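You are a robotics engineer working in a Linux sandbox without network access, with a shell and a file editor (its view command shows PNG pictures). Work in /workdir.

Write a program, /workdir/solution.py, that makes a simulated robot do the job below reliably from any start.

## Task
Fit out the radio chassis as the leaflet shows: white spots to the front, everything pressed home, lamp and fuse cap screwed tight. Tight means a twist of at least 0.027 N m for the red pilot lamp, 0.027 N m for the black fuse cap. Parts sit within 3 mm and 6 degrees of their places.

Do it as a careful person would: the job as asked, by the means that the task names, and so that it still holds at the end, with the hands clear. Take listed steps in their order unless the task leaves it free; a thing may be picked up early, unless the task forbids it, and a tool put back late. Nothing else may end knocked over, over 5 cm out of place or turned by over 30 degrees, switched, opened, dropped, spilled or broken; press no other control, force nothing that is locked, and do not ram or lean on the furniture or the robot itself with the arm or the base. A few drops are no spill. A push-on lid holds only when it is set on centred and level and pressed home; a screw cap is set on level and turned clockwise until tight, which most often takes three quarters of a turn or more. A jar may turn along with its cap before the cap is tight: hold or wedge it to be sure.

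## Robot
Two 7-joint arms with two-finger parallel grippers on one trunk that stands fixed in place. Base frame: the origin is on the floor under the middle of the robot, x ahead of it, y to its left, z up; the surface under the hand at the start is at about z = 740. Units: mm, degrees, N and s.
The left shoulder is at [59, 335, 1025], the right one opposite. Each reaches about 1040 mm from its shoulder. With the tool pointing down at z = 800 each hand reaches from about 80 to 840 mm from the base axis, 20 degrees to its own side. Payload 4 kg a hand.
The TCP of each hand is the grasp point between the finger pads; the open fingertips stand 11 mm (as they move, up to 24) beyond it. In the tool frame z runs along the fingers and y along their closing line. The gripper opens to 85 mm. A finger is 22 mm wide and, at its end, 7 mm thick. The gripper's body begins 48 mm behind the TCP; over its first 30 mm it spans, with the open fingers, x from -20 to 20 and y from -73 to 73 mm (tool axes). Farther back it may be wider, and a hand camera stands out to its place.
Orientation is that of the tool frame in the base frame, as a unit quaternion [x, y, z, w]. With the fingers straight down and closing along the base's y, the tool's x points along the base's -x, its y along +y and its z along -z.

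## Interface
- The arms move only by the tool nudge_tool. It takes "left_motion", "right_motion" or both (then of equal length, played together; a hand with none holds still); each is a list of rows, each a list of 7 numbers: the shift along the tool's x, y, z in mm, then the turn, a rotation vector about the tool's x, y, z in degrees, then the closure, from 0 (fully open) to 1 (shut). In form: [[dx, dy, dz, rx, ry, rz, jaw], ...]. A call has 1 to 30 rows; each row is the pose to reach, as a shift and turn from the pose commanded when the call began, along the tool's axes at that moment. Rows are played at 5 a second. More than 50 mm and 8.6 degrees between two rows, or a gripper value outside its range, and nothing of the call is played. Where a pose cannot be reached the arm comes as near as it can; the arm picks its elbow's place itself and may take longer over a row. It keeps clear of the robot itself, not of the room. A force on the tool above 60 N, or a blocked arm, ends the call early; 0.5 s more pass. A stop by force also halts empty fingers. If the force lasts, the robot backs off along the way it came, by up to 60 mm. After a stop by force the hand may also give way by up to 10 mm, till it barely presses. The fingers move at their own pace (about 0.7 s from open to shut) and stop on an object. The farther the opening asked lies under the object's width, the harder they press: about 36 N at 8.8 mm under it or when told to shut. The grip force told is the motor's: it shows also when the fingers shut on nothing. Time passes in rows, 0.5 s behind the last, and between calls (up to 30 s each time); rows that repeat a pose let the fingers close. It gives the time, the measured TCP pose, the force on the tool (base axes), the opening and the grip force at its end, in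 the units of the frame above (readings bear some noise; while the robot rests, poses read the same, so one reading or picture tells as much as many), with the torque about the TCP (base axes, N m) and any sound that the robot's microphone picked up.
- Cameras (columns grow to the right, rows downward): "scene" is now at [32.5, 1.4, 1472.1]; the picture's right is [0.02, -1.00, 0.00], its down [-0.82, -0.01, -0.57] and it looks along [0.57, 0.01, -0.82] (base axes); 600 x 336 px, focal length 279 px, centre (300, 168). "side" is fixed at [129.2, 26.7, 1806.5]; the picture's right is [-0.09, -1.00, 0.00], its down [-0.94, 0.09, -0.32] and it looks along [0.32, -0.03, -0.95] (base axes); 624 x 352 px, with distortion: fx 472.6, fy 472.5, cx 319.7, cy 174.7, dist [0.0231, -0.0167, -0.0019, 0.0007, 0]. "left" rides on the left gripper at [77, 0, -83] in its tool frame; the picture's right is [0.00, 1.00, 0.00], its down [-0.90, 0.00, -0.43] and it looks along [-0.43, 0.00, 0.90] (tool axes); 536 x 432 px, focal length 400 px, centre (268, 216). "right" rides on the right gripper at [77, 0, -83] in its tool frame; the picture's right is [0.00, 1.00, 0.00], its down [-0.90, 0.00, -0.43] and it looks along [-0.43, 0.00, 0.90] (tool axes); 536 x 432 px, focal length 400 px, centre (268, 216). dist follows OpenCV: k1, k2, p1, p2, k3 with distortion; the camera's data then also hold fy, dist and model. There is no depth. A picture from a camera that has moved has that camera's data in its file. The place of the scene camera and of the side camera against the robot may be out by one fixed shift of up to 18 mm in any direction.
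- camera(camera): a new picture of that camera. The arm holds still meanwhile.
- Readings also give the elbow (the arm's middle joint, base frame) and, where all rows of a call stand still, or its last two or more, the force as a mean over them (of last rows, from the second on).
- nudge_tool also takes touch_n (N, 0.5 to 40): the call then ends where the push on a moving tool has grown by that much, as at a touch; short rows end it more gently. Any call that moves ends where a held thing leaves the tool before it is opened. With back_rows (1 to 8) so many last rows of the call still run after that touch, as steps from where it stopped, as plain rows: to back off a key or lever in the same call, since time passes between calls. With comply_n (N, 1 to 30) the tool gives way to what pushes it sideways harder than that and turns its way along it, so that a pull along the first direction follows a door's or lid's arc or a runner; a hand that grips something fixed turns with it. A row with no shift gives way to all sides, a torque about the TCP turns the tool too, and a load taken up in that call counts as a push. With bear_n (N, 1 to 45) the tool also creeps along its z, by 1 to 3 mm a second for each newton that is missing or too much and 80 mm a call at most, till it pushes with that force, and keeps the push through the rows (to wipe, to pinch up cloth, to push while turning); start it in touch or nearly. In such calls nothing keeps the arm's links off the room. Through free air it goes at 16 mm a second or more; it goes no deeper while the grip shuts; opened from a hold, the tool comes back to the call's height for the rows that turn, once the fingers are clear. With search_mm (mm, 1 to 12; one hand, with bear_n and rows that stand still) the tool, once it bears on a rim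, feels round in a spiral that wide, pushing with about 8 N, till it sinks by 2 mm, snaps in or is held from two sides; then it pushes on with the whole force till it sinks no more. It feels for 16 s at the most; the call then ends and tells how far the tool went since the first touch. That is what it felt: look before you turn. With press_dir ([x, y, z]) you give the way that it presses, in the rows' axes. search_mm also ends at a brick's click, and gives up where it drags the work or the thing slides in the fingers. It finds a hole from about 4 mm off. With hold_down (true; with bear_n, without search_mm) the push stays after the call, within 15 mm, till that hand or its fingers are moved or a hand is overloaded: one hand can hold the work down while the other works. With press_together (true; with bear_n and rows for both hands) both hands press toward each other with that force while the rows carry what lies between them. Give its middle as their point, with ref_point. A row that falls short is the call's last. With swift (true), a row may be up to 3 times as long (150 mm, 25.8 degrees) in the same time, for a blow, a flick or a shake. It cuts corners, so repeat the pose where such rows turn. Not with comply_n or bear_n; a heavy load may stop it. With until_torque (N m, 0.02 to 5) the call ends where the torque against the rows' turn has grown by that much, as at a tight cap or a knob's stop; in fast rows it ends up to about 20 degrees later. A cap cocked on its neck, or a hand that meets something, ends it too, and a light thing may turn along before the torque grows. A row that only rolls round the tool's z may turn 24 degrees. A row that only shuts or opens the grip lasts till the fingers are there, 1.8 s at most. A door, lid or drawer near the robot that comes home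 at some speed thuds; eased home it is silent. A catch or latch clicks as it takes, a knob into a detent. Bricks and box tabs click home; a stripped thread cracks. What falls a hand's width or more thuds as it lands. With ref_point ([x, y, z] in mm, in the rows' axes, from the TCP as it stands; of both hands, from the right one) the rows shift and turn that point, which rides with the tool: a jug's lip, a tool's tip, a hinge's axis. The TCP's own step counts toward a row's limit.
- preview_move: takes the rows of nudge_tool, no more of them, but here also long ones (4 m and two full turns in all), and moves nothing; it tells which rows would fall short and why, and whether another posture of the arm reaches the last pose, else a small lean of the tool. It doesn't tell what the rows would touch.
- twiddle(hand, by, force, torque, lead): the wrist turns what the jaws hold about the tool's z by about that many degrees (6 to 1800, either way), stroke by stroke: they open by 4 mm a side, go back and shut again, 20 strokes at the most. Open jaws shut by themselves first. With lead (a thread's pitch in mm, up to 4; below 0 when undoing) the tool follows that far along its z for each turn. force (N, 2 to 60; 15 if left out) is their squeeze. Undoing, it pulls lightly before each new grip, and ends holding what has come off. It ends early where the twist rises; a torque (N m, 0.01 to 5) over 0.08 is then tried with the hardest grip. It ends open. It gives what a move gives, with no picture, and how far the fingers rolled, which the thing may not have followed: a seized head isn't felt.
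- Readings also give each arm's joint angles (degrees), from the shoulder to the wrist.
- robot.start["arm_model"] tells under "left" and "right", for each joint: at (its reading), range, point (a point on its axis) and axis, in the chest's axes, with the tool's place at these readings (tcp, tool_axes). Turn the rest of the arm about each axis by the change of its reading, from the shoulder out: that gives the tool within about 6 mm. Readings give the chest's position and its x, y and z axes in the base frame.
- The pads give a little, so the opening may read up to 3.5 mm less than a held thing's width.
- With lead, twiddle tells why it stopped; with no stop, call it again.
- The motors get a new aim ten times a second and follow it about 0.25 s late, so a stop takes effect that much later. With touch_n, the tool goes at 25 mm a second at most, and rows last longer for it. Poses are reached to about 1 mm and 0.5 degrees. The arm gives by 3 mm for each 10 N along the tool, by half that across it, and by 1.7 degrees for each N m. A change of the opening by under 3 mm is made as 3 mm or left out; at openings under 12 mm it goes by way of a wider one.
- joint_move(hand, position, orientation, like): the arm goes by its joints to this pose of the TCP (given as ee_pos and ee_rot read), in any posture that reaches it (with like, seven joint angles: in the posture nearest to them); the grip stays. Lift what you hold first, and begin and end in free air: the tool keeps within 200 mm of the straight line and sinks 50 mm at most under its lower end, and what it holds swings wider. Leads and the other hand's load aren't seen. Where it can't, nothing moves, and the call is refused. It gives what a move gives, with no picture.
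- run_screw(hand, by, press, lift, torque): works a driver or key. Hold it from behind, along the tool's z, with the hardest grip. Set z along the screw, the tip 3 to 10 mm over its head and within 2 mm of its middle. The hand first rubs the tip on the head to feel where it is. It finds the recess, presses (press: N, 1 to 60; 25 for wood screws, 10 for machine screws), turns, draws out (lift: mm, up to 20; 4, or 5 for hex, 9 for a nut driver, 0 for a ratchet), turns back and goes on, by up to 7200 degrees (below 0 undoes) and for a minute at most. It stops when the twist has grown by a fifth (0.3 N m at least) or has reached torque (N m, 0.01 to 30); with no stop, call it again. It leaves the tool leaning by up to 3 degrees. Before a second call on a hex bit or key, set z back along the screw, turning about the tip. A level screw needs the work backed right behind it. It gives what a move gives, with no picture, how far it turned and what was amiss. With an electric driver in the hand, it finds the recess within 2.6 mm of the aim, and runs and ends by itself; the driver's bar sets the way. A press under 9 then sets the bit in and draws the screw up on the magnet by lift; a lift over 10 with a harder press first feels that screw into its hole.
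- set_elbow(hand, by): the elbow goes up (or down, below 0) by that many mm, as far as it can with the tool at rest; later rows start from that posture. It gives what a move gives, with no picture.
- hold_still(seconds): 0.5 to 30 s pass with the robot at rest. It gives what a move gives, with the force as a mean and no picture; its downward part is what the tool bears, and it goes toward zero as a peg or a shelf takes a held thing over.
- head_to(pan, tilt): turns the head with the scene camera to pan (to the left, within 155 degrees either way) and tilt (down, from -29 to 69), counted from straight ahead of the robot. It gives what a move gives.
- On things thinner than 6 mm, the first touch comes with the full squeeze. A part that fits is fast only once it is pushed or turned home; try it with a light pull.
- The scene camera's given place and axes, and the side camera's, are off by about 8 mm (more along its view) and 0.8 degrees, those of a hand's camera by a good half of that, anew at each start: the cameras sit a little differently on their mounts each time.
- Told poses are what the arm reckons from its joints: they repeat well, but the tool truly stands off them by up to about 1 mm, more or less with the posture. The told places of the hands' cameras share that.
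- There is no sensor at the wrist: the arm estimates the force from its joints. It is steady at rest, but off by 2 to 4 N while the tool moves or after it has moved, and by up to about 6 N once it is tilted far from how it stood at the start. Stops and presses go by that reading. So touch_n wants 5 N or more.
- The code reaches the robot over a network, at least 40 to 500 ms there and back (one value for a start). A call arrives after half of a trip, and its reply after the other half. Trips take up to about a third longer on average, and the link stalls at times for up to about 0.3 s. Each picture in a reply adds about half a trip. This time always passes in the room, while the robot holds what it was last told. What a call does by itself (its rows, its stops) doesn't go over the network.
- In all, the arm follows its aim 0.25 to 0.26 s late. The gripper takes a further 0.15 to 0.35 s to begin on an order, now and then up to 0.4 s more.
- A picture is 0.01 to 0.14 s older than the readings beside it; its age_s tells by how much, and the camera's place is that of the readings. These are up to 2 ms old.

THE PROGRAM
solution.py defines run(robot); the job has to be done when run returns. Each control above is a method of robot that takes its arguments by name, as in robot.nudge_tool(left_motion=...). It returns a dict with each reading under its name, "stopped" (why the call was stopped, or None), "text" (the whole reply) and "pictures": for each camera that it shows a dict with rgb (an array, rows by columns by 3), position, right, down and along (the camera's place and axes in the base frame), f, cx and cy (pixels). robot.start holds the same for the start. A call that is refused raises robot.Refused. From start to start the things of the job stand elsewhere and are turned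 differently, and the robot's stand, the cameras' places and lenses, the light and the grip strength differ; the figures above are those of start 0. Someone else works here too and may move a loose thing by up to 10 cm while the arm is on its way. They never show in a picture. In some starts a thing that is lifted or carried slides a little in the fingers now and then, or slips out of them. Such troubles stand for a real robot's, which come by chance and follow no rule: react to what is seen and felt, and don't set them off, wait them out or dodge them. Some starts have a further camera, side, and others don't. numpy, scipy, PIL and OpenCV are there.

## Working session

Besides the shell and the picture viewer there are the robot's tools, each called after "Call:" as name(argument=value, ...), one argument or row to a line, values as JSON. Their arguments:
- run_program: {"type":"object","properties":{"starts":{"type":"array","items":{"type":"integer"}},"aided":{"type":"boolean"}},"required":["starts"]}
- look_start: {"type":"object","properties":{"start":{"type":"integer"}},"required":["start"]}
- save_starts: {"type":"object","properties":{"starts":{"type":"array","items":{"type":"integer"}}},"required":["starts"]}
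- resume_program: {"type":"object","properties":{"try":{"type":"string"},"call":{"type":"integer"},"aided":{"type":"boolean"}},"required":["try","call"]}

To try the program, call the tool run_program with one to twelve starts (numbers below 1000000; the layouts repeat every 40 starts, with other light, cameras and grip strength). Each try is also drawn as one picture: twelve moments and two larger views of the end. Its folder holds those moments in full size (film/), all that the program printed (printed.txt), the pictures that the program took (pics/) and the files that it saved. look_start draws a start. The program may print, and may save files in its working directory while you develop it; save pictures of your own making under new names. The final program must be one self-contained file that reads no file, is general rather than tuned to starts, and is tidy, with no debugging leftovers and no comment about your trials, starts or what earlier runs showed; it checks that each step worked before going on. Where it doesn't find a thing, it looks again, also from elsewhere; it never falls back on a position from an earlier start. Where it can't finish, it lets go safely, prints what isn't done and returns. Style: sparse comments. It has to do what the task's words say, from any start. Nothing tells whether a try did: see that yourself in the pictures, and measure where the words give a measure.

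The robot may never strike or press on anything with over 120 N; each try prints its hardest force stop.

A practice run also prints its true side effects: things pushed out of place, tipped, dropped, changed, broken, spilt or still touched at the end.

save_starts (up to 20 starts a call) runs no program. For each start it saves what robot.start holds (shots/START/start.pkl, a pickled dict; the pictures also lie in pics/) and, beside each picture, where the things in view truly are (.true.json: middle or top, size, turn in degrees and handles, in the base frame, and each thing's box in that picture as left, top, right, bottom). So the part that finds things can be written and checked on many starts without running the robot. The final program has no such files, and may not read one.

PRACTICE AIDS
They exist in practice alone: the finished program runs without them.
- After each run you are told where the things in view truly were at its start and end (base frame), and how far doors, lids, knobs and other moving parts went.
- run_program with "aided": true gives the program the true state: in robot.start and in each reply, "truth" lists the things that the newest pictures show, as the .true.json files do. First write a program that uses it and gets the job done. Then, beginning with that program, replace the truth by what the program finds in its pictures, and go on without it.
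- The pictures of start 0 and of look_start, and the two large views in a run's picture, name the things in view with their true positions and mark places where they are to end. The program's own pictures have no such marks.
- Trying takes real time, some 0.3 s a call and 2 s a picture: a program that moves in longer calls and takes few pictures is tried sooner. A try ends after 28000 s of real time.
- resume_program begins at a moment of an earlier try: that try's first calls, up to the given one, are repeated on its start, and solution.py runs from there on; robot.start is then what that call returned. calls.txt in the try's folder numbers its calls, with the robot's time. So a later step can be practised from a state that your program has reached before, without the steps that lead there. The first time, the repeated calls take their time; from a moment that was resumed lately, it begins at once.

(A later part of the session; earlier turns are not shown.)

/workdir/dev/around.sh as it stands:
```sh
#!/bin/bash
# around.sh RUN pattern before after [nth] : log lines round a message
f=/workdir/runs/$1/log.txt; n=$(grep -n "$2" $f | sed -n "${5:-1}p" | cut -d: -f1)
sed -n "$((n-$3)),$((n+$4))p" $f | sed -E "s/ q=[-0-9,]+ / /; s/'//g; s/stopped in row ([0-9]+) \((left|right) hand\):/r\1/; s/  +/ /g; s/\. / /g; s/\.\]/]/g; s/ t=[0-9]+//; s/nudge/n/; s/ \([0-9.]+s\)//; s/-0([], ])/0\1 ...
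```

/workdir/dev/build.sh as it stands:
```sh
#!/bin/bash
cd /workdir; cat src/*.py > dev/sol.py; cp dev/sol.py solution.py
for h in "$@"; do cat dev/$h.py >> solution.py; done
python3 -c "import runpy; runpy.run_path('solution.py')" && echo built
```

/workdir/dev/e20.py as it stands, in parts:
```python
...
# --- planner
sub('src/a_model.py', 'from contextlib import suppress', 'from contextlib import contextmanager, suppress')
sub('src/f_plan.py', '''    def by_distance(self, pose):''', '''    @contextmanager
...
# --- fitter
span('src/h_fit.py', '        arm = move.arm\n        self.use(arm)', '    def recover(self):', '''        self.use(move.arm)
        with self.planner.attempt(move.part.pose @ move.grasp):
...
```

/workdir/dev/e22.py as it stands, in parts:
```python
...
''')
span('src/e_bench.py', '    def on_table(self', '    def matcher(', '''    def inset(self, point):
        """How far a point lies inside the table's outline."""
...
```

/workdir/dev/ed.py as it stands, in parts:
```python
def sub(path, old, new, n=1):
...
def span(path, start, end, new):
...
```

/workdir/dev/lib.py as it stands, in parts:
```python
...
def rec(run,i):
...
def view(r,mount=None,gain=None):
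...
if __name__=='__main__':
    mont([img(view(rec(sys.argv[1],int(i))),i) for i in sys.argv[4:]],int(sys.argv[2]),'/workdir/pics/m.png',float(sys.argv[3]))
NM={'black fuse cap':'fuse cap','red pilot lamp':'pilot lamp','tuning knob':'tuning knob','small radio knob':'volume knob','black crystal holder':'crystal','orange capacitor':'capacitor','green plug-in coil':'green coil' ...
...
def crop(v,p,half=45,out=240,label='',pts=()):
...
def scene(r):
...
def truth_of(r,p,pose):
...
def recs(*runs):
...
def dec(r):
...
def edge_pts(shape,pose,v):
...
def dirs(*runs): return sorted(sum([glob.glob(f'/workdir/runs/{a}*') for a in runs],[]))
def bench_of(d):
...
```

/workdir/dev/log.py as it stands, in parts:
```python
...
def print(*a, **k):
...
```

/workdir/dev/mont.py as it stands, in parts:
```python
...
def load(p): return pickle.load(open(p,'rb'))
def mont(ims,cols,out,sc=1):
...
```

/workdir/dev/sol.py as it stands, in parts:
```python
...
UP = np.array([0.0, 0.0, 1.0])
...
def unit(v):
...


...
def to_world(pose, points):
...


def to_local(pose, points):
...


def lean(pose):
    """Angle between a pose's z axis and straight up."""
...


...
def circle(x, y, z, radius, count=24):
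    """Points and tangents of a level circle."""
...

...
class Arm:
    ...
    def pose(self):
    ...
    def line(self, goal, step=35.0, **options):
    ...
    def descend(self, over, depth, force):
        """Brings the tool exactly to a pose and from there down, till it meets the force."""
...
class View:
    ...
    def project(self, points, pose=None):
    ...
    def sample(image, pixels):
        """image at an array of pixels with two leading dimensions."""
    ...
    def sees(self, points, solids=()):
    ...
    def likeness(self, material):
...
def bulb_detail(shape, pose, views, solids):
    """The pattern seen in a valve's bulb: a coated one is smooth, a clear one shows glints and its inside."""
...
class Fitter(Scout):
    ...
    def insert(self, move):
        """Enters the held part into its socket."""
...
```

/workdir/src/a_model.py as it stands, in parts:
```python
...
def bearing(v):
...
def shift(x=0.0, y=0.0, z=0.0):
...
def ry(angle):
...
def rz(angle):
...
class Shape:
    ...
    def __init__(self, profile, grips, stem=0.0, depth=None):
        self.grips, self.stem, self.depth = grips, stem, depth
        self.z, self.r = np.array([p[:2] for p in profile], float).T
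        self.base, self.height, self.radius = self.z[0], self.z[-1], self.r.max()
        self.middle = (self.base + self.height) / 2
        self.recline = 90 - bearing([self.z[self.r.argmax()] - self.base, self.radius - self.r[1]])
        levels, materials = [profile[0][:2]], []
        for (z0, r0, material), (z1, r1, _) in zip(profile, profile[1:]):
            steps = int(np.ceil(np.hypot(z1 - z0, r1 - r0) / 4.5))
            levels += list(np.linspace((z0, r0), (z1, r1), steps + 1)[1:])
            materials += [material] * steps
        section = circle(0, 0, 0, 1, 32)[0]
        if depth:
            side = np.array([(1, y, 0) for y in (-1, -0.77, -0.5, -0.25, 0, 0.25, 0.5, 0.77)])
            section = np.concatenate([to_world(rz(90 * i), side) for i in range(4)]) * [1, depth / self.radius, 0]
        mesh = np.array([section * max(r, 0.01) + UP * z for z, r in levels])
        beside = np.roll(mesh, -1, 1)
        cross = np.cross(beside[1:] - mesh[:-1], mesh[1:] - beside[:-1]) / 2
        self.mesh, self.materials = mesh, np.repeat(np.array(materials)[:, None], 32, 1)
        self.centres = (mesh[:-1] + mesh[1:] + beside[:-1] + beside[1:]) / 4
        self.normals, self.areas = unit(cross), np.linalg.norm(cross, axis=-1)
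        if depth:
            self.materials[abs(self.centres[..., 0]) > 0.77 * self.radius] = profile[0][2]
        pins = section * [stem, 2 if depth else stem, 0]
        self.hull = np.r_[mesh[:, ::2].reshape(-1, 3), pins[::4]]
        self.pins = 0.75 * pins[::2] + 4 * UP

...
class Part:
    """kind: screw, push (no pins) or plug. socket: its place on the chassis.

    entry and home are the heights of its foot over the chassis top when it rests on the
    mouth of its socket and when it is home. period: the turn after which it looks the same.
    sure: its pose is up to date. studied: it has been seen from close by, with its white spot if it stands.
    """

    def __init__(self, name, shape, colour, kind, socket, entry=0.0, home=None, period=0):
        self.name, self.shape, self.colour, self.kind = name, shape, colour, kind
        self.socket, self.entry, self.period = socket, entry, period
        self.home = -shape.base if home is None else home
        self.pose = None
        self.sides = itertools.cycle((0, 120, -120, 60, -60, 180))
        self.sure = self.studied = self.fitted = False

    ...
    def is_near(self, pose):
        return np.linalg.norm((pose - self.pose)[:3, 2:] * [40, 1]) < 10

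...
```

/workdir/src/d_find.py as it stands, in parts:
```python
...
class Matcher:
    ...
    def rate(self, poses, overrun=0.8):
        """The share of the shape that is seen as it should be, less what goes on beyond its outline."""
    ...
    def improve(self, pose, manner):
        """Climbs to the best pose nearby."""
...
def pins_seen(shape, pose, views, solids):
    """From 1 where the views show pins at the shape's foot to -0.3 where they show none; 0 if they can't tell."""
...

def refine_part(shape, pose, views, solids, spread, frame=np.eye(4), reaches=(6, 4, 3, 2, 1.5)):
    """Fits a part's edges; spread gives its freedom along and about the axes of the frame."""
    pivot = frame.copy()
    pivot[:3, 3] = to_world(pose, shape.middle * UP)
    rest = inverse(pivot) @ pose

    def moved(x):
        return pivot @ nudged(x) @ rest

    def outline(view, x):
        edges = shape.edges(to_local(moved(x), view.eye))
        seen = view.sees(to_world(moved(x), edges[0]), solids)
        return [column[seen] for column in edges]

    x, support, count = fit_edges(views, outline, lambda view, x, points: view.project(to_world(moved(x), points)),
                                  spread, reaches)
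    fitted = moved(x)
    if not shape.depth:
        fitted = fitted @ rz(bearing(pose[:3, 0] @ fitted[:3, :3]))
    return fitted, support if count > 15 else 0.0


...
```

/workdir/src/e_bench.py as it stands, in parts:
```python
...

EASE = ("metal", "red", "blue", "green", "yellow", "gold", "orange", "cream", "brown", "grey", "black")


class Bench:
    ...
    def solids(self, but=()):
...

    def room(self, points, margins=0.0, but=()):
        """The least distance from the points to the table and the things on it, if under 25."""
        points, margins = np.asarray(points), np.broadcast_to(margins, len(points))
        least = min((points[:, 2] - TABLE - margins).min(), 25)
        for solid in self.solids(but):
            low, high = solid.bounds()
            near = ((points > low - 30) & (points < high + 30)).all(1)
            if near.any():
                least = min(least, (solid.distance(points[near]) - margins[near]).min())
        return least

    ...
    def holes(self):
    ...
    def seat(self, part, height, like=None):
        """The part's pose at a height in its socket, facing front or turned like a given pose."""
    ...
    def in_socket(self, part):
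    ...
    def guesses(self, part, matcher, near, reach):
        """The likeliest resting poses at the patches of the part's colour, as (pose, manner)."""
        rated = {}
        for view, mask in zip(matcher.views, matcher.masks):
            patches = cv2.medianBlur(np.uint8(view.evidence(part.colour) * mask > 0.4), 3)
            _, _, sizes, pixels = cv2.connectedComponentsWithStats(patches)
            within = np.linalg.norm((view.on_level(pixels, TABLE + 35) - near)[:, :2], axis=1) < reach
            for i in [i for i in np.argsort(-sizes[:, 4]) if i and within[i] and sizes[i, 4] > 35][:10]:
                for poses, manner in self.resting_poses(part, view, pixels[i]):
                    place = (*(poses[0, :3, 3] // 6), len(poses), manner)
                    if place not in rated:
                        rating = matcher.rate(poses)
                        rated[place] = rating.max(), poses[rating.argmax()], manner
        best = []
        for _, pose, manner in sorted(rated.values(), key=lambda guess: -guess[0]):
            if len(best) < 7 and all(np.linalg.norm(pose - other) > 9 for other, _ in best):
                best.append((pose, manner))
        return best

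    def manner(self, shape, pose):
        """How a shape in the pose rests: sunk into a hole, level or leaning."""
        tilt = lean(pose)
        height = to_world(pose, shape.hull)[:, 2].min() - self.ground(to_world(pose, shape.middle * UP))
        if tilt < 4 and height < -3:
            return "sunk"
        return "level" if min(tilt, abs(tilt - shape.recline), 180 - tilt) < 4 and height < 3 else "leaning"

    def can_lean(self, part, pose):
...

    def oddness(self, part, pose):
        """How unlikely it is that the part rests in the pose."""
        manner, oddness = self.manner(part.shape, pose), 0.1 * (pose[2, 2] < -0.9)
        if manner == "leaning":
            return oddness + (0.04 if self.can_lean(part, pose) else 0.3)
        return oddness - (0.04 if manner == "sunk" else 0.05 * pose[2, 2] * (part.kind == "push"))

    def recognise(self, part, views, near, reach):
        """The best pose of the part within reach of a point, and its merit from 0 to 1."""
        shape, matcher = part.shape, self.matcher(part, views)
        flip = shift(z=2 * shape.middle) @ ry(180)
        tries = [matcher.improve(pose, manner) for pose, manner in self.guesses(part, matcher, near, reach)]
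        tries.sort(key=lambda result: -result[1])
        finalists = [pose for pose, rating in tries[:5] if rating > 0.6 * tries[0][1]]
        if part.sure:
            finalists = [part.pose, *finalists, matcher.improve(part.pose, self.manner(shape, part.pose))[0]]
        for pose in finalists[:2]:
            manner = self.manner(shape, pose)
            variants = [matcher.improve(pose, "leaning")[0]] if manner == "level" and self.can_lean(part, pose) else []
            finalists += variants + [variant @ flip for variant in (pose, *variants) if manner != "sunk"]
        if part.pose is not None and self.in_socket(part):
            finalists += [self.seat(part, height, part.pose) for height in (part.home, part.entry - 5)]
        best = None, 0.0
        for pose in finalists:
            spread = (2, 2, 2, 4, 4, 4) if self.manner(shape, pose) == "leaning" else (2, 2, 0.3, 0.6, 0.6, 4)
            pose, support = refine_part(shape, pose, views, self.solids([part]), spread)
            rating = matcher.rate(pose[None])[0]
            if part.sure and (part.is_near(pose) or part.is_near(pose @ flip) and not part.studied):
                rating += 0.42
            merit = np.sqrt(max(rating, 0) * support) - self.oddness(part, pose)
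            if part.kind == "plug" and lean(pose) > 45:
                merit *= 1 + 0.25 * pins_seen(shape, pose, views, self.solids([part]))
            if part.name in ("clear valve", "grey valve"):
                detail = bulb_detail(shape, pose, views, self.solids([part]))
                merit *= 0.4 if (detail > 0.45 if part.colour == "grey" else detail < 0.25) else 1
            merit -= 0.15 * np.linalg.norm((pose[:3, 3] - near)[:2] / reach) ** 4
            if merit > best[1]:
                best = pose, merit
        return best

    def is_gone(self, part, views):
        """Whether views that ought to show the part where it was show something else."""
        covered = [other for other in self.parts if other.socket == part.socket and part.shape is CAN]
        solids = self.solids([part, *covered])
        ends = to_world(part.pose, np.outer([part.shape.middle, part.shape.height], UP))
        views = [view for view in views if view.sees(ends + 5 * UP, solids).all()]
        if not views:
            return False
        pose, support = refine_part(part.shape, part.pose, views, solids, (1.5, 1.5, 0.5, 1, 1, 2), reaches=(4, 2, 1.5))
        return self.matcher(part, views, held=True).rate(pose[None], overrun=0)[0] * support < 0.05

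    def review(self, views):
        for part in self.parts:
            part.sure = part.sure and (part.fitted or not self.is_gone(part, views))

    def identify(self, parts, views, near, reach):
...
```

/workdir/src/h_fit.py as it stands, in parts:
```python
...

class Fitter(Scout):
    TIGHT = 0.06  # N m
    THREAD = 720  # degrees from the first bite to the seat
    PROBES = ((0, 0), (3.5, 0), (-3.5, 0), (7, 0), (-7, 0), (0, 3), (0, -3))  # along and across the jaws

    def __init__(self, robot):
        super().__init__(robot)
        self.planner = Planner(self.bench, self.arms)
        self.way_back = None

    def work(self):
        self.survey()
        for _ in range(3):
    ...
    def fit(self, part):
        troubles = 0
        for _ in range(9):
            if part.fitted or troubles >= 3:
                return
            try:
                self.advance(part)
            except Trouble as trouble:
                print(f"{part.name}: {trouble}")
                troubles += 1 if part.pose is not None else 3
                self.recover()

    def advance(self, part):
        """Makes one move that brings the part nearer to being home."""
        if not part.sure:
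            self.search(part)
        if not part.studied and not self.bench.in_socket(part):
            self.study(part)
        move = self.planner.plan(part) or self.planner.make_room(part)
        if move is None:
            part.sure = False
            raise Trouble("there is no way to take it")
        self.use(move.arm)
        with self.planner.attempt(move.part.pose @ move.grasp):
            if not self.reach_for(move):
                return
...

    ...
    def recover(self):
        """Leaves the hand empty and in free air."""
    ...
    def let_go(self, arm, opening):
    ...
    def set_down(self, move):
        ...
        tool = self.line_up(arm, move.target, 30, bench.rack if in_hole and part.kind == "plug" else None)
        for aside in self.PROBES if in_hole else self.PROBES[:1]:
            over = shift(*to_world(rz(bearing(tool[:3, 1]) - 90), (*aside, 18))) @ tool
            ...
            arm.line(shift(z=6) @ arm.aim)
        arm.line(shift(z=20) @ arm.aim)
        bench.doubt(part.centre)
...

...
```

```bash
cd /workdir/dev && cat > zoomheld.py <<'EOF'
from lib import *
I=[]
for a in sys.argv[1:]:
    run,i=a.split(':'); r=rec(run,int(i)); v=view(r); b,P=scene(r); p=P[r['load']]
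    im=np.clip(v.rgb[...,::-1]*1.3,0,255).astype(np.uint8); k=1.5
    im=cv2.resize(im,None,fx=k,fy=k,interpolation=cv2.INTER_CUBIC)
    def dots(pts,c):
        for u in v.project(pts): cv2.circle(im,tuple(int(x) for x in ((u+.5)*k-.5).round()),0,c,2)
    dots(edge_pts(p.shape,p.pose,v),(0,255,0)); dots(to_world(p.pose,circle(0,0,0,8,12)[0]),(0,255,255))
    h=min(b.holes(),key=lambda h:np.linalg.norm(h-p.pose[:3,3])); dots(circle(*h,10.3,12)[0],(255,0,255))
    c=(v.project(p.centre-10*UP)*k).round().astype(int); im=np.pad(im,((300,300),(300,300),(0,0)))[c[1]+300-220:c[1]+300+220,c[0]+300-120:c[0]+300+120].copy()
    cv2.putText(im,a[-8:],(2,12),0,.4,(0,255,255),1); I.append(im)
    t=truth_of(r,p,p.pose); print(a,'foot-hole',(p.pose[:3,3]-h).round(1), 'rack err',[ (np.array(x['centre'])-b.rack.pose[:3,3]).round(1) for x in r['truth'] if 'rack' in x['name']], t and {k:t[k] for k in t if k in('tilt','yaw','axis','up')})
mont(I,min(4,len(I)),'/workdir/pics/m.png',1)
EOF
python3 zoomheld.py 018_start200:83 018_start227:71 018_start208:100 018_start203:72
```

```text
018_start200:83 foot-hole [ 0.2 -0.9 17.4] rack err [] {'yaw': 33.0, 'tilt': 1}
018_start227:71 foot-hole [ 0.4  0.4 17.9] rack err [] None
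018_start208:100 foot-hole [ 1.   0.1 18.4] rack err [] {'yaw': 49.0, 'tilt': 2}
018_start203:72 foot-hole [ 0.8 -0.2 15.6] rack err [] None
```

View /workdir/pics/m.png

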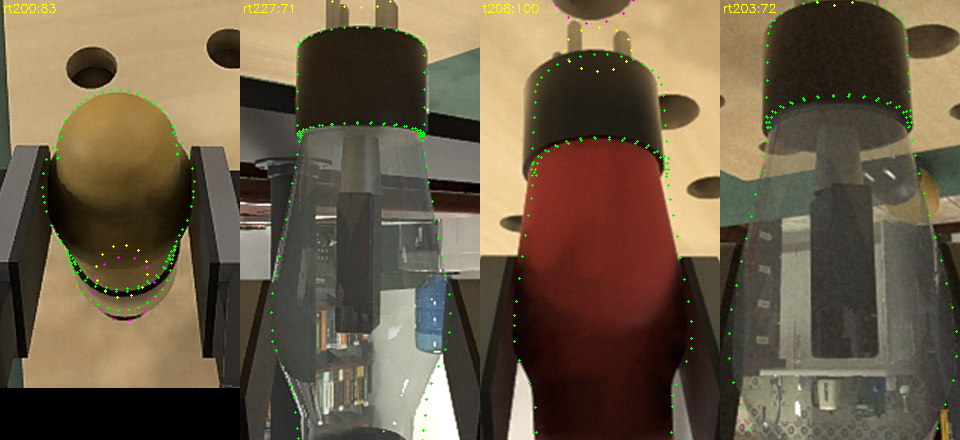

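```bash
cd /workdir && grep -n "grey valve\|clear valve" runs/018_start227/log.txt | cut -c1-150 | head -24; grep -n "fuse cap" runs/018_start210/log.txt | head -4 | cut -c1-170;  grep -n "crystal" runs/018_start211/log.txt | head -14 | cut -c1-170; dev/around.sh 018_start211 "was stopped on" 3 0; cd dev;  python3 lib.py 018_start227 3 0.6 73 74 75
```

```text
38:    recognise grey valve n=6 merit=0.67 at=[513. 235. 746.] lean=1 T? (1.2s)
39:    recognise clear valve n=6 merit=0.73 at=[578. 348. 756.] lean=90 T? (1.3s)
497:    recognise clear valve n=2 merit=0.92 at=[578. 348. 754.] lean=86 T? (0.5s)
498:    plan clear valve STAND left cost=227 w=39/51 tips=[-0. -1. 72.] from [589. 265. 776.][27. 23. 85.] to [436. 306. 830.][-37.  47.  38.] (1.4s)
502:    recognise clear valve n=1 merit=0.79 at=[579. 347. 754.] lean=87 T? (0.3s)
509:    load clear valve foot moved [0. 0. 0.] turned [0. 0. 0.] T?
540:!! clear valve: it did not go all the way down
543:    load clear valve foot moved [0. 0. 0.] turned [0. 0. 0.] T?
557:    recognise grey valve n=3 merit=0.56 at=[576. 347. 756.] lean=89 T? (0.7s)
558:    recognise clear valve n=3 merit=0.21 at=[508. 234. 759.] lean=0 T? (0.4s)
570:    recognise clear valve n=5 merit=0.50 at=[512. 234. 746.] lean=0 T? (0.6s)
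575:    recognise clear valve n=1 merit=0.57 at=[513. 235. 746.] lean=0 T? (0.1s)
576:    spot clear valve -91.7
577:    plan clear valve FIT left cost=16 w=40/52 tips=[-0.  0. 63.] from [513. 235. 832.][  -0.   -0. -179.] to [531. -49. 867.][   0.    0. -179.] (
580:    recognise clear valve n=1 merit=0.58 at=[512. 235. 746.] lean=0 T? (0.2s)
581:    spot clear valve -0.5
588:    spot clear valve -0.4
589:    load clear valve foot moved [0. 0. 0.] turned [0. 0. 0.] T?
605:    recognise grey valve n=2 merit=0.33 at=[577. 346. 754.] lean=83 T? (0.6s)
606:!! grey valve: it is not where it was
616:    recognise grey valve n=3 merit=0.24 at=[577. 347. 757.] lean=89 T? (0.7s)
628:    recognise grey valve n=5 merit=0.23 at=[577. 346. 753.] lean=85 T? (1.1s)
640:    recognise grey valve n=5 merit=0.22 at=[562. 231. 783.] lean=110 T? (1.1s)
648:    recognise grey valve n=3 merit=0.24 at=[576. 346. 754.] lean=85 T? (0.8s)
70:    recognise fuse cap n=3 merit=0.82 at=[ 607. -402.  749.] lean=0 err=[-0.3 -0.1 -0.1] tilt=0/0 yaw=171/-85.0 (0.3s)
95:    is_gone fuse cap (0.0s)
97:    recognise fuse cap n=5 merit=0.50 at=[ 605. -192.  800.] lean=87 err=[ 10.6 211.6  38.6] tilt=87/0 yaw=97/-85.0 (0.6s)
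130:!! fuse cap: there is no place to look from
42:    recognise crystal n=6 merit=0.76 at=[585. 222. 753.] lean=94 err=[ 0.7 -1.4  1.8] tilt=94/90 yaw=174/171.0 (0.8s)
264:    recognise crystal n=2 merit=1.07 at=[585. 223. 750.] lean=90 err=[ 0.3 -0.3 -0.2] tilt=90/90 yaw=172/171.0 (0.4s)
265:    plan crystal LAY left cost=76 w=41/53 tips=[-0. -6. 20.] from [587. 244. 766.][-0.  0. -8.] to [657. 391. 766.][ 0. -0. 10.] (1.8s)
269:    recognise crystal n=1 merit=1.03 at=[584. 223. 750.] lean=90 err=[-0.2 -0.3 -0.3] tilt=90/90 yaw=171/171.0 (0.3s)
272:!! crystal: the hand was stopped on its way down
284:    recognise crystal n=3 merit=0.91 at=[584. 223. 752.] lean=93 err=[ 0.  -0.8  1. ] tilt=93/90 yaw=170/171.0 (0.5s)
290:    recognise crystal n=2 merit=1.09 at=[583. 223. 752.] lean=93 err=[-0. -1.  1.] tilt=93/90 yaw=170/171.0 (0.5s)
291:    plan crystal DRAG left cost=49 w=0/0 tips=[ -6.  -5. -18.] from [586. 204. 773.][  0.  -0. 177.] to [587. 231. 773.][  0.  -0. 177.] (8.6s)
295:    recognise crystal n=1 merit=0.87 at=[584. 224. 750.] lean=90 err=[ 0.4  0.2 -0.3] tilt=90/90 yaw=171/171.0 (0.2s)
307:    recognise crystal n=3 merit=0.90 at=[584. 238. 753.] lean=94 err=[-1.2 -1.   1.3] tilt=94/90 yaw=174/174.0 (0.5s)
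312:    recognise crystal n=2 merit=1.12 at=[583. 238. 751.] lean=93 err=[-1.4 -0.8  0.3] tilt=93/90 yaw=172/174.0 (0.4s)
315:!! crystal: there is no way to take it
324:    recognise crystal n=3 merit=0.78 at=[583. 238. 751.] lean=90 err=[-1.4 -0.5  0.5] tilt=90/90 yaw=174/174.0 (0.6s)
331:    recognise crystal n=2 merit=1.06 at=[583. 239. 750.] lean=90 err=[-1.  -0.  -0.3] tilt=90/90 yaw=172/174.0 (0.4s)
 recognise crystal n=1 merit=1.03 at=[584 223 750] lean=90 err=[-0.2 -0.3 -0.3] tilt=90/90 yaw=171/171.0
#206 l n1 p=587.2,243.3,816.9 a=0,0,-10 w=53.1 F=0,1,2 
#207 l n2 {touch_n: 9} p=587.1,243.8,779.1 a=0,0,-10 w=53.1 F=-1,2,2 r2 TOUCH 
!! crystal: the hand was stopped on its way down
```

View /workdir/pics/m.png

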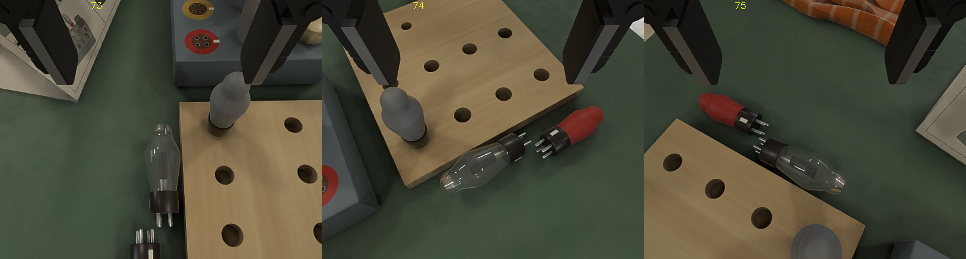

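```bash
cd /workdir && sed -n 5,20p src/c_view.py; sed -n 51,84p src/c_view.py; sed -n 5,82p src/d_find.py; cat dev/t_grey.py; sed -n 60,72p dev/lib.py
```

```text
class View:
    """A picture with the place of its camera."""

    def __init__(self, picture, mount_error=np.zeros(6), gain=np.ones(3), fingers=None):
        self.f, self.c = picture["f"], np.array([picture["cx"], picture["cy"]]) - 0.5
        self.raw = np.asarray(picture["rgb"], np.float32)
        if picture.get("dist") is not None:
            lens, ideal = (np.array([[self.f, 0, self.c[0]], [0, fy, self.c[1]], [0, 0, 1]])
                           for fy in (picture["fy"], self.f))
            self.raw = cv2.undistort(self.raw, lens, np.asarray(picture["dist"], float), None, ideal)
        self.size = np.array(self.raw.shape[1::-1])
        self.told = shift(*picture["position"])
        self.told[:3, :3] = np.transpose([picture["right"], picture["down"], picture["along"]])
        self.fingers = fingers
        self.correct(mount_error, gain)

    def likeness(self, material):
        if material not in self.maps:
            shade, gloss, hue, brightness = map(np.float32, MATERIALS[material])
            spread = np.array([hue, hue, brightness])
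            offset, run = (self.chroma - shade) / spread, (gloss - shade) / spread
            offset -= np.clip(offset @ run / (run @ run), 0, 1)[..., None] * run
            self.maps[material] = 1 / (1 + ((offset * offset) @ np.ones(3, np.float32) / 5) ** 2)
        return self.maps[material]

    @cached_property
    def glints(self):
        """Per pixel, 1 beside something thin and bright, down to -0.3 where there is nothing like it."""
        glint = cv2.morphologyEx(np.log(self.smooth.min(-1) + 15), cv2.MORPH_TOPHAT, np.ones((9, 9)))
        return cv2.blur(cv2.dilate(np.clip(glint * 3 - 0.5, -0.3, 1), np.ones((3, 3))), (3, 3))

    @cached_property
    def detail(self):
        """Per pixel, how much fine pattern there is beyond the camera's grain; 1 and more is plenty."""
        sharp = cv2.GaussianBlur(self.chroma[..., 2], (0, 0), 0.7)
        pattern = cv2.blur(abs(sharp - cv2.GaussianBlur(sharp, (0, 0), 1.5)), (3, 3))
        return (pattern - np.percentile(pattern, 30)) / 0.02

    def evidence(self, material):
        """Per pixel, from 1 where it shows the material to -1 where it shows bare furniture."""
        ground = np.max([self.likeness(m) for m in ("baize", "wood", "enamel")], 0)
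        if material == "mirror":
            return 0.5 - 0.3 * ground
        if material == "glass":
            return (0.9 - ground * 1.2) * (np.linalg.norm(self.chroma[..., :2], axis=-1) < 0.42)
        if material == "cream":
            paler_than_wood = 0.386 - cv2.GaussianBlur(self.chroma @ np.float32([1, 0, 0.0545]), (0, 0), 1.2)
            return np.where(self.likeness(material) > 0.2, np.clip(paler_than_wood / 0.015, -0.3, 1), -ground)
        return self.likeness(material) - ground

class Matcher:
    """Rates poses of one shape by how well its colours fit the views.

    masks are 0 on the pixels that belong to other things; solids may stand before the shape.
    """

    def __init__(self, shape, views, masks, solids):
        self.shape, self.views, self.masks, self.solids = shape, views, masks, solids
        self.points = np.float32(shape.centres[:, ::2].reshape(-1, 3))
        self.normals = np.float32(shape.normals[:, ::2].reshape(-1, 3))
        self.areas = np.float32(2 * shape.areas[:, ::2].ravel())
        self.materials, self.layer = np.unique(shape.materials[:, ::2].ravel(), return_inverse=True)
        self.beyond = np.float32(4 + 4 * (np.arange(len(self.points)) % 3))
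        self.layers = {}

    def rate(self, poses, overrun=0.8):
        """The share of the shape that is seen as it should be, less what goes on beyond its outline."""
        fit, seen = np.zeros(len(poses)), np.zeros(len(poses))
        centres = poses[:, :3, 3] + self.shape.middle * poses[:, :3, 2]
        for view, mask in zip(self.views, self.masks):
            chosen = view.sees(centres + 5 * UP, self.solids)
            if not chosen.any():
                continue
            if view not in self.layers:
                self.layers[view] = np.array([view.evidence(m) * mask for m in self.materials])
            local = np.float32(inverse(view.pose) @ poses[chosen]).transpose(0, 2, 1)
            points, normals = self.points @ local[:, :3, :3] + local[:, None, 3, :3], self.normals @ local[:, :3, :3]
            facing = -np.einsum("hnk,hnk->hn", normals, points) / np.linalg.norm(local[:, None, 3, :3], axis=-1)
            rim = abs(facing) < 0.2
            points += normals * (rim * self.beyond)[..., None]
            column, row = (np.clip(points[..., k] / points[..., 2] * view.f + view.c[k] + 0.5, 0, view.size[k] - 1)
                           .astype(int) for k in (0, 1))
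            value = self.layers[view][self.layer, row, column]
            shown = facing * (facing >= 0.2)
            fit[chosen] += (shown * value - overrun * rim * np.maximum(value - 0.3, 0)) @ self.areas
            seen[chosen] += (shown * (0.3 + 0.7 * mask[row, column])) @ self.areas
        return fit / (seen + 0.06 * self.areas.sum())

    def improve(self, pose, manner):
        """Climbs to the best pose nearby."""
        spread = {"sunk": (2, 2, 0, 0, 0, 6), "level": (5, 5, 0, 0, 0, 12), "leaning": (4, 4, 4, 11, 11, 9)}[manner]
        chance = np.random.default_rng(0)
        middle = shift(*to_world(pose, self.shape.middle * UP))
        x, spread = np.zeros(6), np.array(spread, float)
        for _ in range(7):
            tries = x + spread * np.r_[np.zeros((1, 6)), chance.normal(size=(9 * np.count_nonzero(spread), 6))]
            moves = np.tile(np.eye(4), (len(tries), 1, 1))
            moves[:, :3, 3], moves[:, :3, :3] = tries[:, :3], Rotation.from_rotvec(tries[:, 3:], True).as_matrix()
            poses = middle @ moves @ inverse(middle) @ pose
            rating = self.rate(poses)
            order = np.argsort(-rating)
            x, spread = tries[order[:4]].mean(0), spread * 0.68
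        return poses[order[0]], rating[order[0]]


def pins_seen(shape, pose, views, solids):
    """From 1 where the views show pins at the shape's foot to -0.3 where they show none; 0 if they can't tell."""
    pins, found = to_world(pose, shape.pins), []
    for view in views:
        eye = to_local(pose, view.eye)
        jutting = (shape.base - 7) * np.hypot(*eye[:2]) > (shape.depth or shape.radius) * max(eye[2], -eye[2] / 2)
        if jutting and view.sees(pins + 3 * UP, solids).all():
            found.append(view.sample(view.glints, view.project(pins[None])).max())
    return sum(found) / (len(found) + 0.3)


def bulb_detail(shape, pose, views, solids):
    """The pattern seen in a valve's bulb: a coated one is smooth, a clear one shows glints and its inside."""
    found = []
    for view in views:
        facing = (unit(to_local(pose, view.eye) - shape.centres) * shape.normals).sum(-1)
        bulb = to_world(pose, shape.centres[(facing > 0.65) & (shape.centres[..., 2] > 42)])
        seen = view.sees(bulb, solids)
        if seen.sum() > 0.6 * len(bulb):
            found.append(view.sample(view.detail, view.project(bulb[None, seen])).mean())
    return np.median(found) if found else np.nan


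from lib import *
for d in dirs('015','017'):
    b,P=bench_of(d); V=[view(rec(d,i)) for i in range(7,13)]; g,c=P['grey valve'],P['clear valve']
    if d.endswith('187'): g.pose,c.pose=c.pose,g.pose
    line=d[-3:]; close={g.name:[],c.name:[]}
    for r in recs(d.split('/')[-1]):
        if r['i']<22 or r.get('load') or d.endswith('187'): continue
        b2,Q=scene(r)
        for n in close:
            p=Q[n]
            if p.pose is not None and not p.fitted and np.linalg.norm(to_local(r['pose'],p.centre)[:2])<45 and to_local(r['pose'],p.centre)[2]<170: close[n].append(bulb_detail(p.shape,p.pose,[dec(r)],b2.solids([p])))
    for p in (g,c):
        line+=f' | {bulb_detail(p.shape,p.pose,V,b.solids([p])):.2f} r{b.matcher(p,V).rate(p.pose[None])[0]:.2f} {np.round(close[p.name],1)[:9]}'
    print(line.replace('0.','.'))
def dec(r):
    if r['pic']['rgb'].ndim<3: r['pic']['rgb']=cv2.imdecode(r['pic']['rgb'],1)
    return view(r)
def edge_pts(shape,pose,v):
    return to_world(pose,shape.edges(to_local(pose,v.eye))[0])
def first_loads(*runs):
    last=None
    for r in recs(*runs):
        if r.get('load') and r['load']!=last: yield r
        last=r.get('load')
def dirs(*runs): return sorted(sum([glob.glob(f'/workdir/runs/{a}*') for a in runs],[]))
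def bench_of(d):
    B=pickle.load(open(d+'/bench.pkl','rb')); b=Bench(); b.table=B['table']
```

```bash
cd /workdir/dev && cat > t_grey2.py <<'EOF'
from lib import *
# dataset of views of the two valves, with right identities
D=[]
for d in dirs('015','017','018'):
    if not os.path.exists(d+'/bench.pkl') or d.endswith('187'): continue
    b0,P0=bench_of(d); last=None
    for r in recs(d.split('/')[-1]):
        if r['i']<7 or r['cam']=='scene' or 13<=r['i']<22 or len(r['fitted'])==17 or 22<=r['i'] and len(r['fitted'])<13: continue
        b,P=(b0,P0) if r['i']<13 else scene(r); v=None
        for n in ('grey valve','clear valve'):
            p=P[n]; true=n
            if d.endswith('227') and r['i']>75: 
                if r['i']>84: continue
                p=P0[n]; b=b0
                if r.get('load') and n=='grey valve': p=P['clear valve']
            if p.pose is None or p.fitted: continue
            v=v or dec(r); S=[s for s in b.solids([p]) if getattr(s,'name','')!=n]
            x=bulb_detail(p.shape,p.pose,[v],S)
            if np.isfinite(x):
                facing=(unit(to_local(p.pose,v.eye)-p.shape.centres)*p.shape.normals).sum(-1); sel=(facing>.65)&(p.shape.centres[...,2]>42)
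                u=v.project(to_world(p.pose,p.shape.centres[sel])); u=u[v.sees(to_world(p.pose,p.shape.centres[sel]),S)]
                D.append(dict(run=d[-3:],i=r['i'],clear=n[0]=='c',held=r.get('load')==p.name,dist=np.linalg.norm(v.eye-p.centre),lean=lean(p.pose),x=x,det=v.sample(v.detail,u[None])[0],chroma=v.sample(v.chroma,u[None])[0],grey=v.sample(v.likeness('grey'),u[None])[0]))
pickle.dump(D,open('/tmp/grey.pkl','wb'))
EOF
python3 t_grey2.py; cat > /tmp/g.py <<'EOF'
import pickle,numpy as np
D=pickle.load(open('/tmp/grey.pkl','rb'))
print([(e['i'],'c' if e['clear'] else 'g',round(float(e['x']),2)) for e in D if e['run']=='227'])
F={'detail':lambda e:e['x'],'det70':lambda e:np.percentile(e['det'],70),'grey':lambda e:e['grey'].mean(),'lum25':lambda e:np.percentile(e['chroma'][:,2],25),'hue':lambda e:np.linalg.norm(e['chroma'][:,:2].std(0))}
for nm,sel in (('far',lambda e:e['dist']>300),('mid',lambda e:e['dist']<=300 and not e['held']),('held',lambda e:e['held'])):
  for k,f in F.items():
    print(nm,k,*[(sum(sel(e) and e['clear']==c for e in D),np.percentile([f(e) for e in D if sel(e) and e['clear']==c],[0,5,50,95,100]).round(2).tolist()) for c in (False,True)])
EOF
python3 /tmp/g.py
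```

```text
[(7, 'g', 0.09), (7, 'c', 1.76), (10, 'g', 0.11), (10, 'c', 1.28), (11, 'g', 0.34), (11, 'c', 1.64), (12, 'g', 0.14), (12, 'c', 1.51), (68, 'g', 0.07), (68, 'c', 1.27), (69, 'g', 0.0), (69, 'c', 1.29), (70, 'c', 1.08), (71, 'c', 1.17), (72, 'c', 0.79), (73, 'g', 0.07), (73, 'c', 1.1), (74, 'g', 0.05), (74, 'c', 1.44), (75, 'g', 0.01), (75, 'c', 1.42), (76, 'g', 0.07), (76, 'c', 1.35), (78, 'g', 0.07), (79, 'g', 0.22), (79, 'c', 1.39), (80, 'g', 0.21), (80, 'c', 1.33), (81, 'g', 0.06), (81, 'c', 1.13), (82, 'g', 0.1), (83, 'g', 0.82), (84, 'g', 1.0), (84, 'c', 1.54)]
far detail (np.int64(127), [-0.0, 0.03, 0.14, 0.3, 0.42]) (np.int64(154), [0.35, 1.03, 1.64, 2.23, 2.66])
far det70 (np.int64(127), [0.01, 0.06, 0.16, 0.33, 0.36]) (np.int64(154), [0.16, 1.15, 1.98, 2.78, 3.41])
far grey (np.int64(127), [0.89, 0.97, 1.0, 1.0, 1.0]) (np.int64(154), [0.06, 0.35, 0.5, 0.68, 0.77])
far lum25 (np.int64(127), [4.41, 4.45, 4.57, 4.71, 4.82]) (np.int64(154), [4.13, 4.21, 4.36, 4.64, 4.78])
far hue (np.int64(127), [0.01, 0.01, 0.01, 0.02, 0.07]) (np.int64(154), [0.03, 0.04, 0.06, 0.1, 0.11])
mid detail (np.int64(222), [-0.02, -0.0, 0.04, 0.1, 1.0]) (np.int64(302), [0.16, 0.47, 1.06, 1.94, 2.62])
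mid det70 (np.int64(222), [-0.01, 0.02, 0.07, 0.14, 0.33]) (np.int64(302), [0.12, 0.31, 1.1, 2.53, 3.31])
mid grey (np.int64(222), [0.0, 0.86, 0.99, 1.0, 1.0]) (np.int64(302), [0.05, 0.15, 0.46, 0.69, 0.77])
mid lum25 (np.int64(222), [3.58, 4.29, 4.49, 4.68, 4.8]) (np.int64(302), [3.83, 4.13, 4.31, 4.53, 4.76])
mid hue (np.int64(222), [0.01, 0.01, 0.01, 0.03, 0.18]) (np.int64(302), [0.02, 0.03, 0.07, 0.08, 0.14])
held detail (37, [0.01, 0.02, 0.12, 0.22, 0.82]) (48, [0.19, 0.56, 1.06, 1.57, 1.7])
held det70 (37, [0.02, 0.04, 0.17, 0.31, 0.63]) (48, [0.18, 0.49, 1.28, 1.89, 2.31])
held grey (37, [0.39, 0.45, 0.65, 0.93, 0.99]) (48, [0.26, 0.33, 0.54, 0.67, 0.68])
held lum25 (37, [3.56, 3.62, 3.98, 4.57, 4.67]) (48, [3.92, 3.99, 4.17, 4.45, 4.59])
held hue (37, [0.01, 0.02, 0.02, 0.05, 0.06]) (48, [0.03, 0.04, 0.06, 0.09, 0.11])
```

```bash
cd /workdir && grep -n "recognise\|is_gone\|PIC" runs/018_start210/log.txt | sed -n '14,56p' | grep -v PIC | awk '{ if ($0 ~ /merit=0\.[0-5]/ || $0 ~ /is_gone/) print }' | cut -c1-150; sed -n 76,94p runs/018_start210/log.txt | grep -c PIC; cd dev; python3 - <<'EOF'
from lib import *
I=[]
for i in (7,9,11):
    v=view(rec('018_start210',i)); I.append(crop(v,np.array([643,341,768.]),60,160,'210'))
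for i in (7,9,11):
    v=view(rec('018_start211',i)); I.append(crop(v,np.array([587,244,750.]),130,160,'211'))
mont(I,6,'/workdir/pics/m.png',1)
D=pickle.load(open('/tmp/grey.pkl','rb'))
for c in (False,True): print(np.percentile([e['grey'].mean()-e['x']/2 for e in D if not e['held'] and e['clear']==c],[0,1,3,50,97,99,100]).round(2))
EOF
```

```text
39:    recognise clear valve n=6 merit=0.32 at=[630. 107. 750.] lean=69 T? (1.1s)
40:    recognise crystal n=6 merit=0.42 at=[625. 106. 741.] lean=39 err=[ -31.  -231.4  -10.8] tilt=39/0 yaw=-135/-75.0 (0.9s)
83:    recognise clear valve n=5 merit=0.35 at=[614. 103. 740.] lean=66 T? (1.1s)
95:    is_gone fuse cap (0.0s)
96:    recognise clear valve n=5 merit=0.27 at=[688. -10. 793.] lean=82 T? (1.7s)
97:    recognise fuse cap n=5 merit=0.50 at=[ 605. -192.  800.] lean=87 err=[ 10.6 211.6  38.6] tilt=87/0 yaw=97/-85.0 (0.6s)
8
[-0.49  0.71  0.79  0.95  1.    1.    1.01]
[-1.26 -0.67 -0.59 -0.16  0.1   0.16  0.43]
```

View /workdir/pics/m.png

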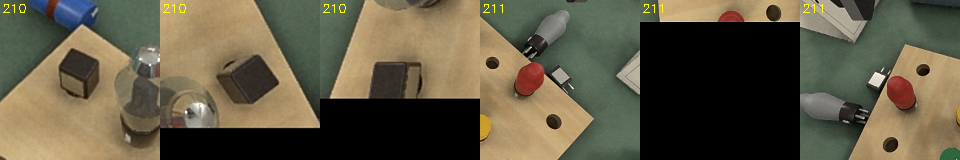

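```bash
cd /workdir/dev; python3 lib.py 018_start210 3 0.6 7 8 10; cat > /tmp/a.py <<'EOF'
import sys; sys.path.insert(0,'/workdir/dev')
from lib import *
b,P=bench_of(dirs('018_start210')[0]); print(to_local(b.rack.pose,[643,341,768]), to_local(b.rack.pose,P['grey valve'].centre),lean(P['grey valve'].pose))
EOF
python3 /tmp/a.py
```

```text
[-87.51  90.9    9.  ] [90.48 90.09 46.  ] 0.7128118361435942
```

View /workdir/pics/m.png

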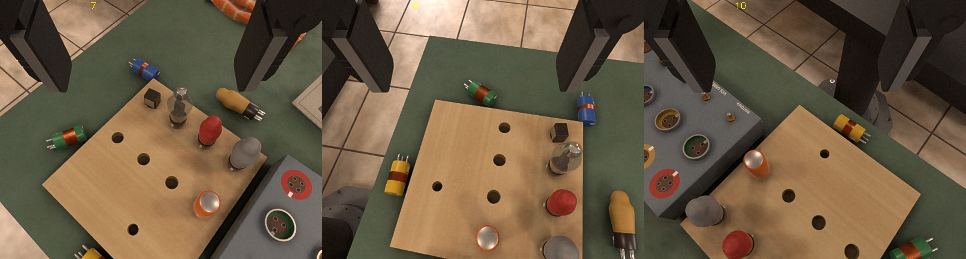

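```bash
cd /workdir && cat > dev/e23.py <<'EOF'
from ed import *
span('src/d_find.py', 'def bulb_detail(', 'def refine_part(', '''def is_coated(shape, pose, views, solids):
    """Whether a valve's bulb is an even grey, with no glints or inside to be seen; None if the views can't tell."""
    found = []
    for view in views:
        facing = (unit(to_local(pose, view.eye) - shape.centres) * shape.normals).sum(-1)
        bulb = to_world(pose, shape.centres[(facing > 0.65) & (shape.centres[..., 2] > 42)])
        seen = view.sees(bulb, solids)
        if seen.sum() > 0.6 * len(bulb):
            pixels = view.project(bulb[None, seen])
            found.append(np.mean(view.sample(view.likeness("grey"), pixels) - view.sample(view.detail, pixels) / 2))
    return bool(np.median(found) > 0.5) if found else None


''')
sub('src/e_bench.py', '''    def room(self, points''', '''    def occluders(self, part):
        return self.solids([other for other in self.parts if other is part or not (other.sure or other.fitted)])

    def room(self, points''')
span('src/e_bench.py', '        best = []\n', '    def manner(', '''        best = []
        for _, pose, manner in sorted(rated.values(), key=lambda guess: -guess[0]):
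            wanted = len(best) < 7 or manner == "sunk" and sum(other == "sunk" for _, other in best) < 2
            if wanted and all(np.linalg.norm(pose - other) > 9 for other, _ in best) and self.overlap(part, pose) < 10:
                best.append((pose, manner))
        return best

    def overlap(self, part, pose):
        """How deep the part would cut into a board, unless it stands upright."""
        body = to_world(pose, part.shape.mesh[:, ::4].reshape(-1, 3))
        return 0 if lean(pose) < 11 else -self.room(body, but=[*self.parts, self.leaflet])

''')
span('src/e_bench.py', '    def oddness(', '    def is_gone(', '''    def oddness(self, part, pose):
        """How unlikely it is that the part rests in the pose."""
        manner = self.manner(part.shape, pose)
        oddness = 0.1 * (pose[2, 2] < -0.9) + 0.06 * max(self.overlap(part, pose) - 3, 0)
        oddness += 0.08 * sum(np.linalg.norm((pose - other)[:3, 3]) < 15 for other in part.suspects[-3:])
        if manner == "leaning":
            return oddness + (0.04 if self.can_lean(part, pose) else 0.3)
        return oddness - (0.04 if manner == "sunk" else 0.05 * pose[2, 2] * (part.kind == "push"))

    def candidates(self, part, matcher, near, reach):
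        """The poses of the part that are worth a close fit."""
        tries = [(*matcher.improve(pose, manner), manner) for pose, manner in self.guesses(part, matcher, near, reach)]
        tries.sort(key=lambda result: -result[1])
        poses = [pose for i, (pose, rating, manner) in enumerate(tries)
                 if i < 5 and rating > 0.6 * tries[0][1] or manner == "sunk"]
        if part.pose is not None:
            poses = [part.pose, *poses, matcher.improve(part.pose, self.manner(part.shape, part.pose))[0]]
        for pose in poses[:3]:
            manner = self.manner(part.shape, pose)
            variants = [matcher.improve(pose, "leaning")[0]] if manner == "level" and self.can_lean(part, pose) else []
            poses += variants + [variant @ part.shape.flip for variant in (pose, *variants) if manner != "sunk"]
        if part.pose is not None and self.in_socket(part):
            poses += [self.seat(part, height, part.pose) for height in (part.home, part.entry - 5)]
        return poses

    def recognise(self, part, views, near, reach):
        """The best pose of the part where it was or within reach of a point, and its merit from 0 to 1."""
        shape, matcher, solids = part.shape, self.matcher(part, views), self.occluders(part)
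        best = None, 0.0
        for pose in self.candidates(part, matcher, near, reach):
            spread = (2, 2, 2, 4, 4, 4) if self.manner(shape, pose) == "leaning" else (2, 2, 0.3, 0.6, 0.6, 4)
            pose, support = refine_part(shape, pose, views, solids, spread)
            unmoved = part.is_near(pose) or part.is_near(pose @ shape.flip) and not part.studied
            rating = matcher.rate(pose[None])[0] + 0.42 * (unmoved and part.sure)
            merit = np.sqrt(max(rating, 0) * support) - self.oddness(part, pose)
            if part.kind == "plug" and lean(pose) > 45:
                merit *= 1 + 0.25 * pins_seen(shape, pose, views, solids)
            if part.name in COATED and is_coated(shape, pose, views, solids) not in (None, COATED[part.name]):
                merit *= 0.3
            merit -= 0.15 * np.linalg.norm((pose[:3, 3] - near)[:2] / reach) ** 4 * (not unmoved)
            if merit > best[1]:
                best = pose, merit
        return best

''')
sub('src/e_bench.py', '''"grey", "black")
''', '''"grey", "black")
COATED = {"grey valve": True, "clear valve": False}
''')
sub('src/a_model.py', '''        self.middle = (self.base + self.height) / 2
''', '''        self.middle = (self.base + self.height) / 2
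        self.flip = shift(z=2 * self.middle) @ ry(180)
''')
sub('src/a_model.py', 'return np.linalg.norm((pose - self.pose)[:3, 2:] * [40, 1]) < 10', 'return self.pose is not None and np.linalg.norm((pose - self.pose)[:3, 2:] * [40, 1]) < 10')
sub('src/a_model.py', '''        self.pose = None
        self.sides''', '''        self.pose, self.suspects = None, []
        self.sides''')
sub('src/a_model.py', '''with its white spot if it stands.
''', '''with its white spot if it stands.
    suspects: poses at which it was thought to be when something went wrong.
''')
sub('src/e_bench.py', '''            part.sure = part.sure and (part.fitted or not self.is_gone(part, views))
''', '''            if part.sure and not part.fitted:
                part.sure = not self.is_gone(part, [v for v in views if np.linalg.norm(v.eye - part.centre) < 450])
''')
span('src/h_fit.py', '                print(f"{part.name}: {trouble}")', '    def advance(', '''                print(f"{part.name}: {trouble}")
                self.recover()
                if part.pose is None:
                    return
                troubles += 1
                part.suspects.append(part.pose)
                part.sure &= troubles < 2

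''')
span('src/h_fit.py', '        for aside in self.PROBES', '        arm.line(shift(z=20) @ arm.aim)', '''        height = 18
        for aside in PROBES if in_hole else PROBES[:1]:
            arm.descend(shift(*to_world(rz(bearing(tool[:3, 1]) - 90), (*aside, height))) @ tool, height + 6, 8)
            height = arm.pose[2, 3] - tool[2, 3]
            if height < (6 if in_hole else 12):
                part.pose = move.target
                return self.let_go(arm, move.opening)
            height += 4
            arm.line(shift(z=4) @ arm.aim)
''')
sub('src/h_fit.py', '''    PROBES = ((0, 0), (3.5, 0), (-3.5, 0), (7, 0), (-7, 0), (0, 3), (0, -3))  # along and across the jaws
''', '')
sub('src/h_fit.py', '''
class Fitter(Scout):''', '''
# Offsets along and across the jaws at which a hole of the rack is felt for.
PROBES = sorted(((1.7 * (i + j / 2), 1.5 * j) for i in range(-5, 6) for j in range(-2, 3)),
                key=lambda probe: np.hypot(probe[0] / 1.4, probe[1]))[:29]


class Fitter(Scout):''')
EOF
python3 -c "
import sys; sys.path.insert(0,'dev'); exec(open('dev/e23.py').read())" && dev/build.sh log; cd dev; cat t_survey.py; time python3 t_survey.py 018_start210 018_start211
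```

```text
built
from lib import *
for d in dirs(*sys.argv[1:]):
    b,P=bench_of(d); R=[rec(d,i) for i in (*range(7,13),19,20,21)]; V=[view(r) for r in R]; old={p.name:p.pose for p in b.parts}; r={'truth':sum([r['truth'] or [] for r in R],[])}
    for p in b.parts: p.pose=None; p.sure=False
    M={}; rc=b.recognise
    def spy(p,*a):
        o=rc(p,*a); M[p.name]=o[1]; return o
    b.recognise=spy
    b.identify([p for p in b.parts if p.kind=='plug'],V[:6],b.rack.pose[:3,3],400)
    b.identify([p for p in b.parts if p.kind!='plug'],V[6:],b.tray.pose[:3,3],260)
    line=d[-3:]+' '+' '.join('%2.0f'%(M[p.name]*100) for p in b.parts)
    for p in b.parts:
        if p.pose is None: line+=f' {p.name}:NONE'; continue
        x=truth_of(r,p,p.pose); c=to_world(p.pose,UP*p.shape.height/2)
        if x:
            e=np.linalg.norm(c-x['centre']),abs(lean(p.pose)-x['tilt'])
            if e[0]>2.5 or e[1]>6: line+=f" {p.name}[{e[0]:.0f},{e[1]:.0f}]"
        elif old[p.name] is not None and not p.is_near(old[p.name]): line+=f' {p.name}:CHANGED'
    g=Part('clear valve',P['clear valve'].shape,'black','plug',(55,66),period=360); line+=' ghost %.2f'%rc(g,V[:6],b.rack.pose[:3,3],400)[1]
    print(line,flush=True)
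210 70 82 83 73 70 83 39 93 102 97 73 71 66 49 68 100 71 ghost 0.25
211 69 91 83 79 74 106 76 98 77 78 78 71 70 74 97 70 72 capacitor[3,3] ghost 0.28
real	0m20.076s
user	0m19.961s
sys	0m0.324s
```

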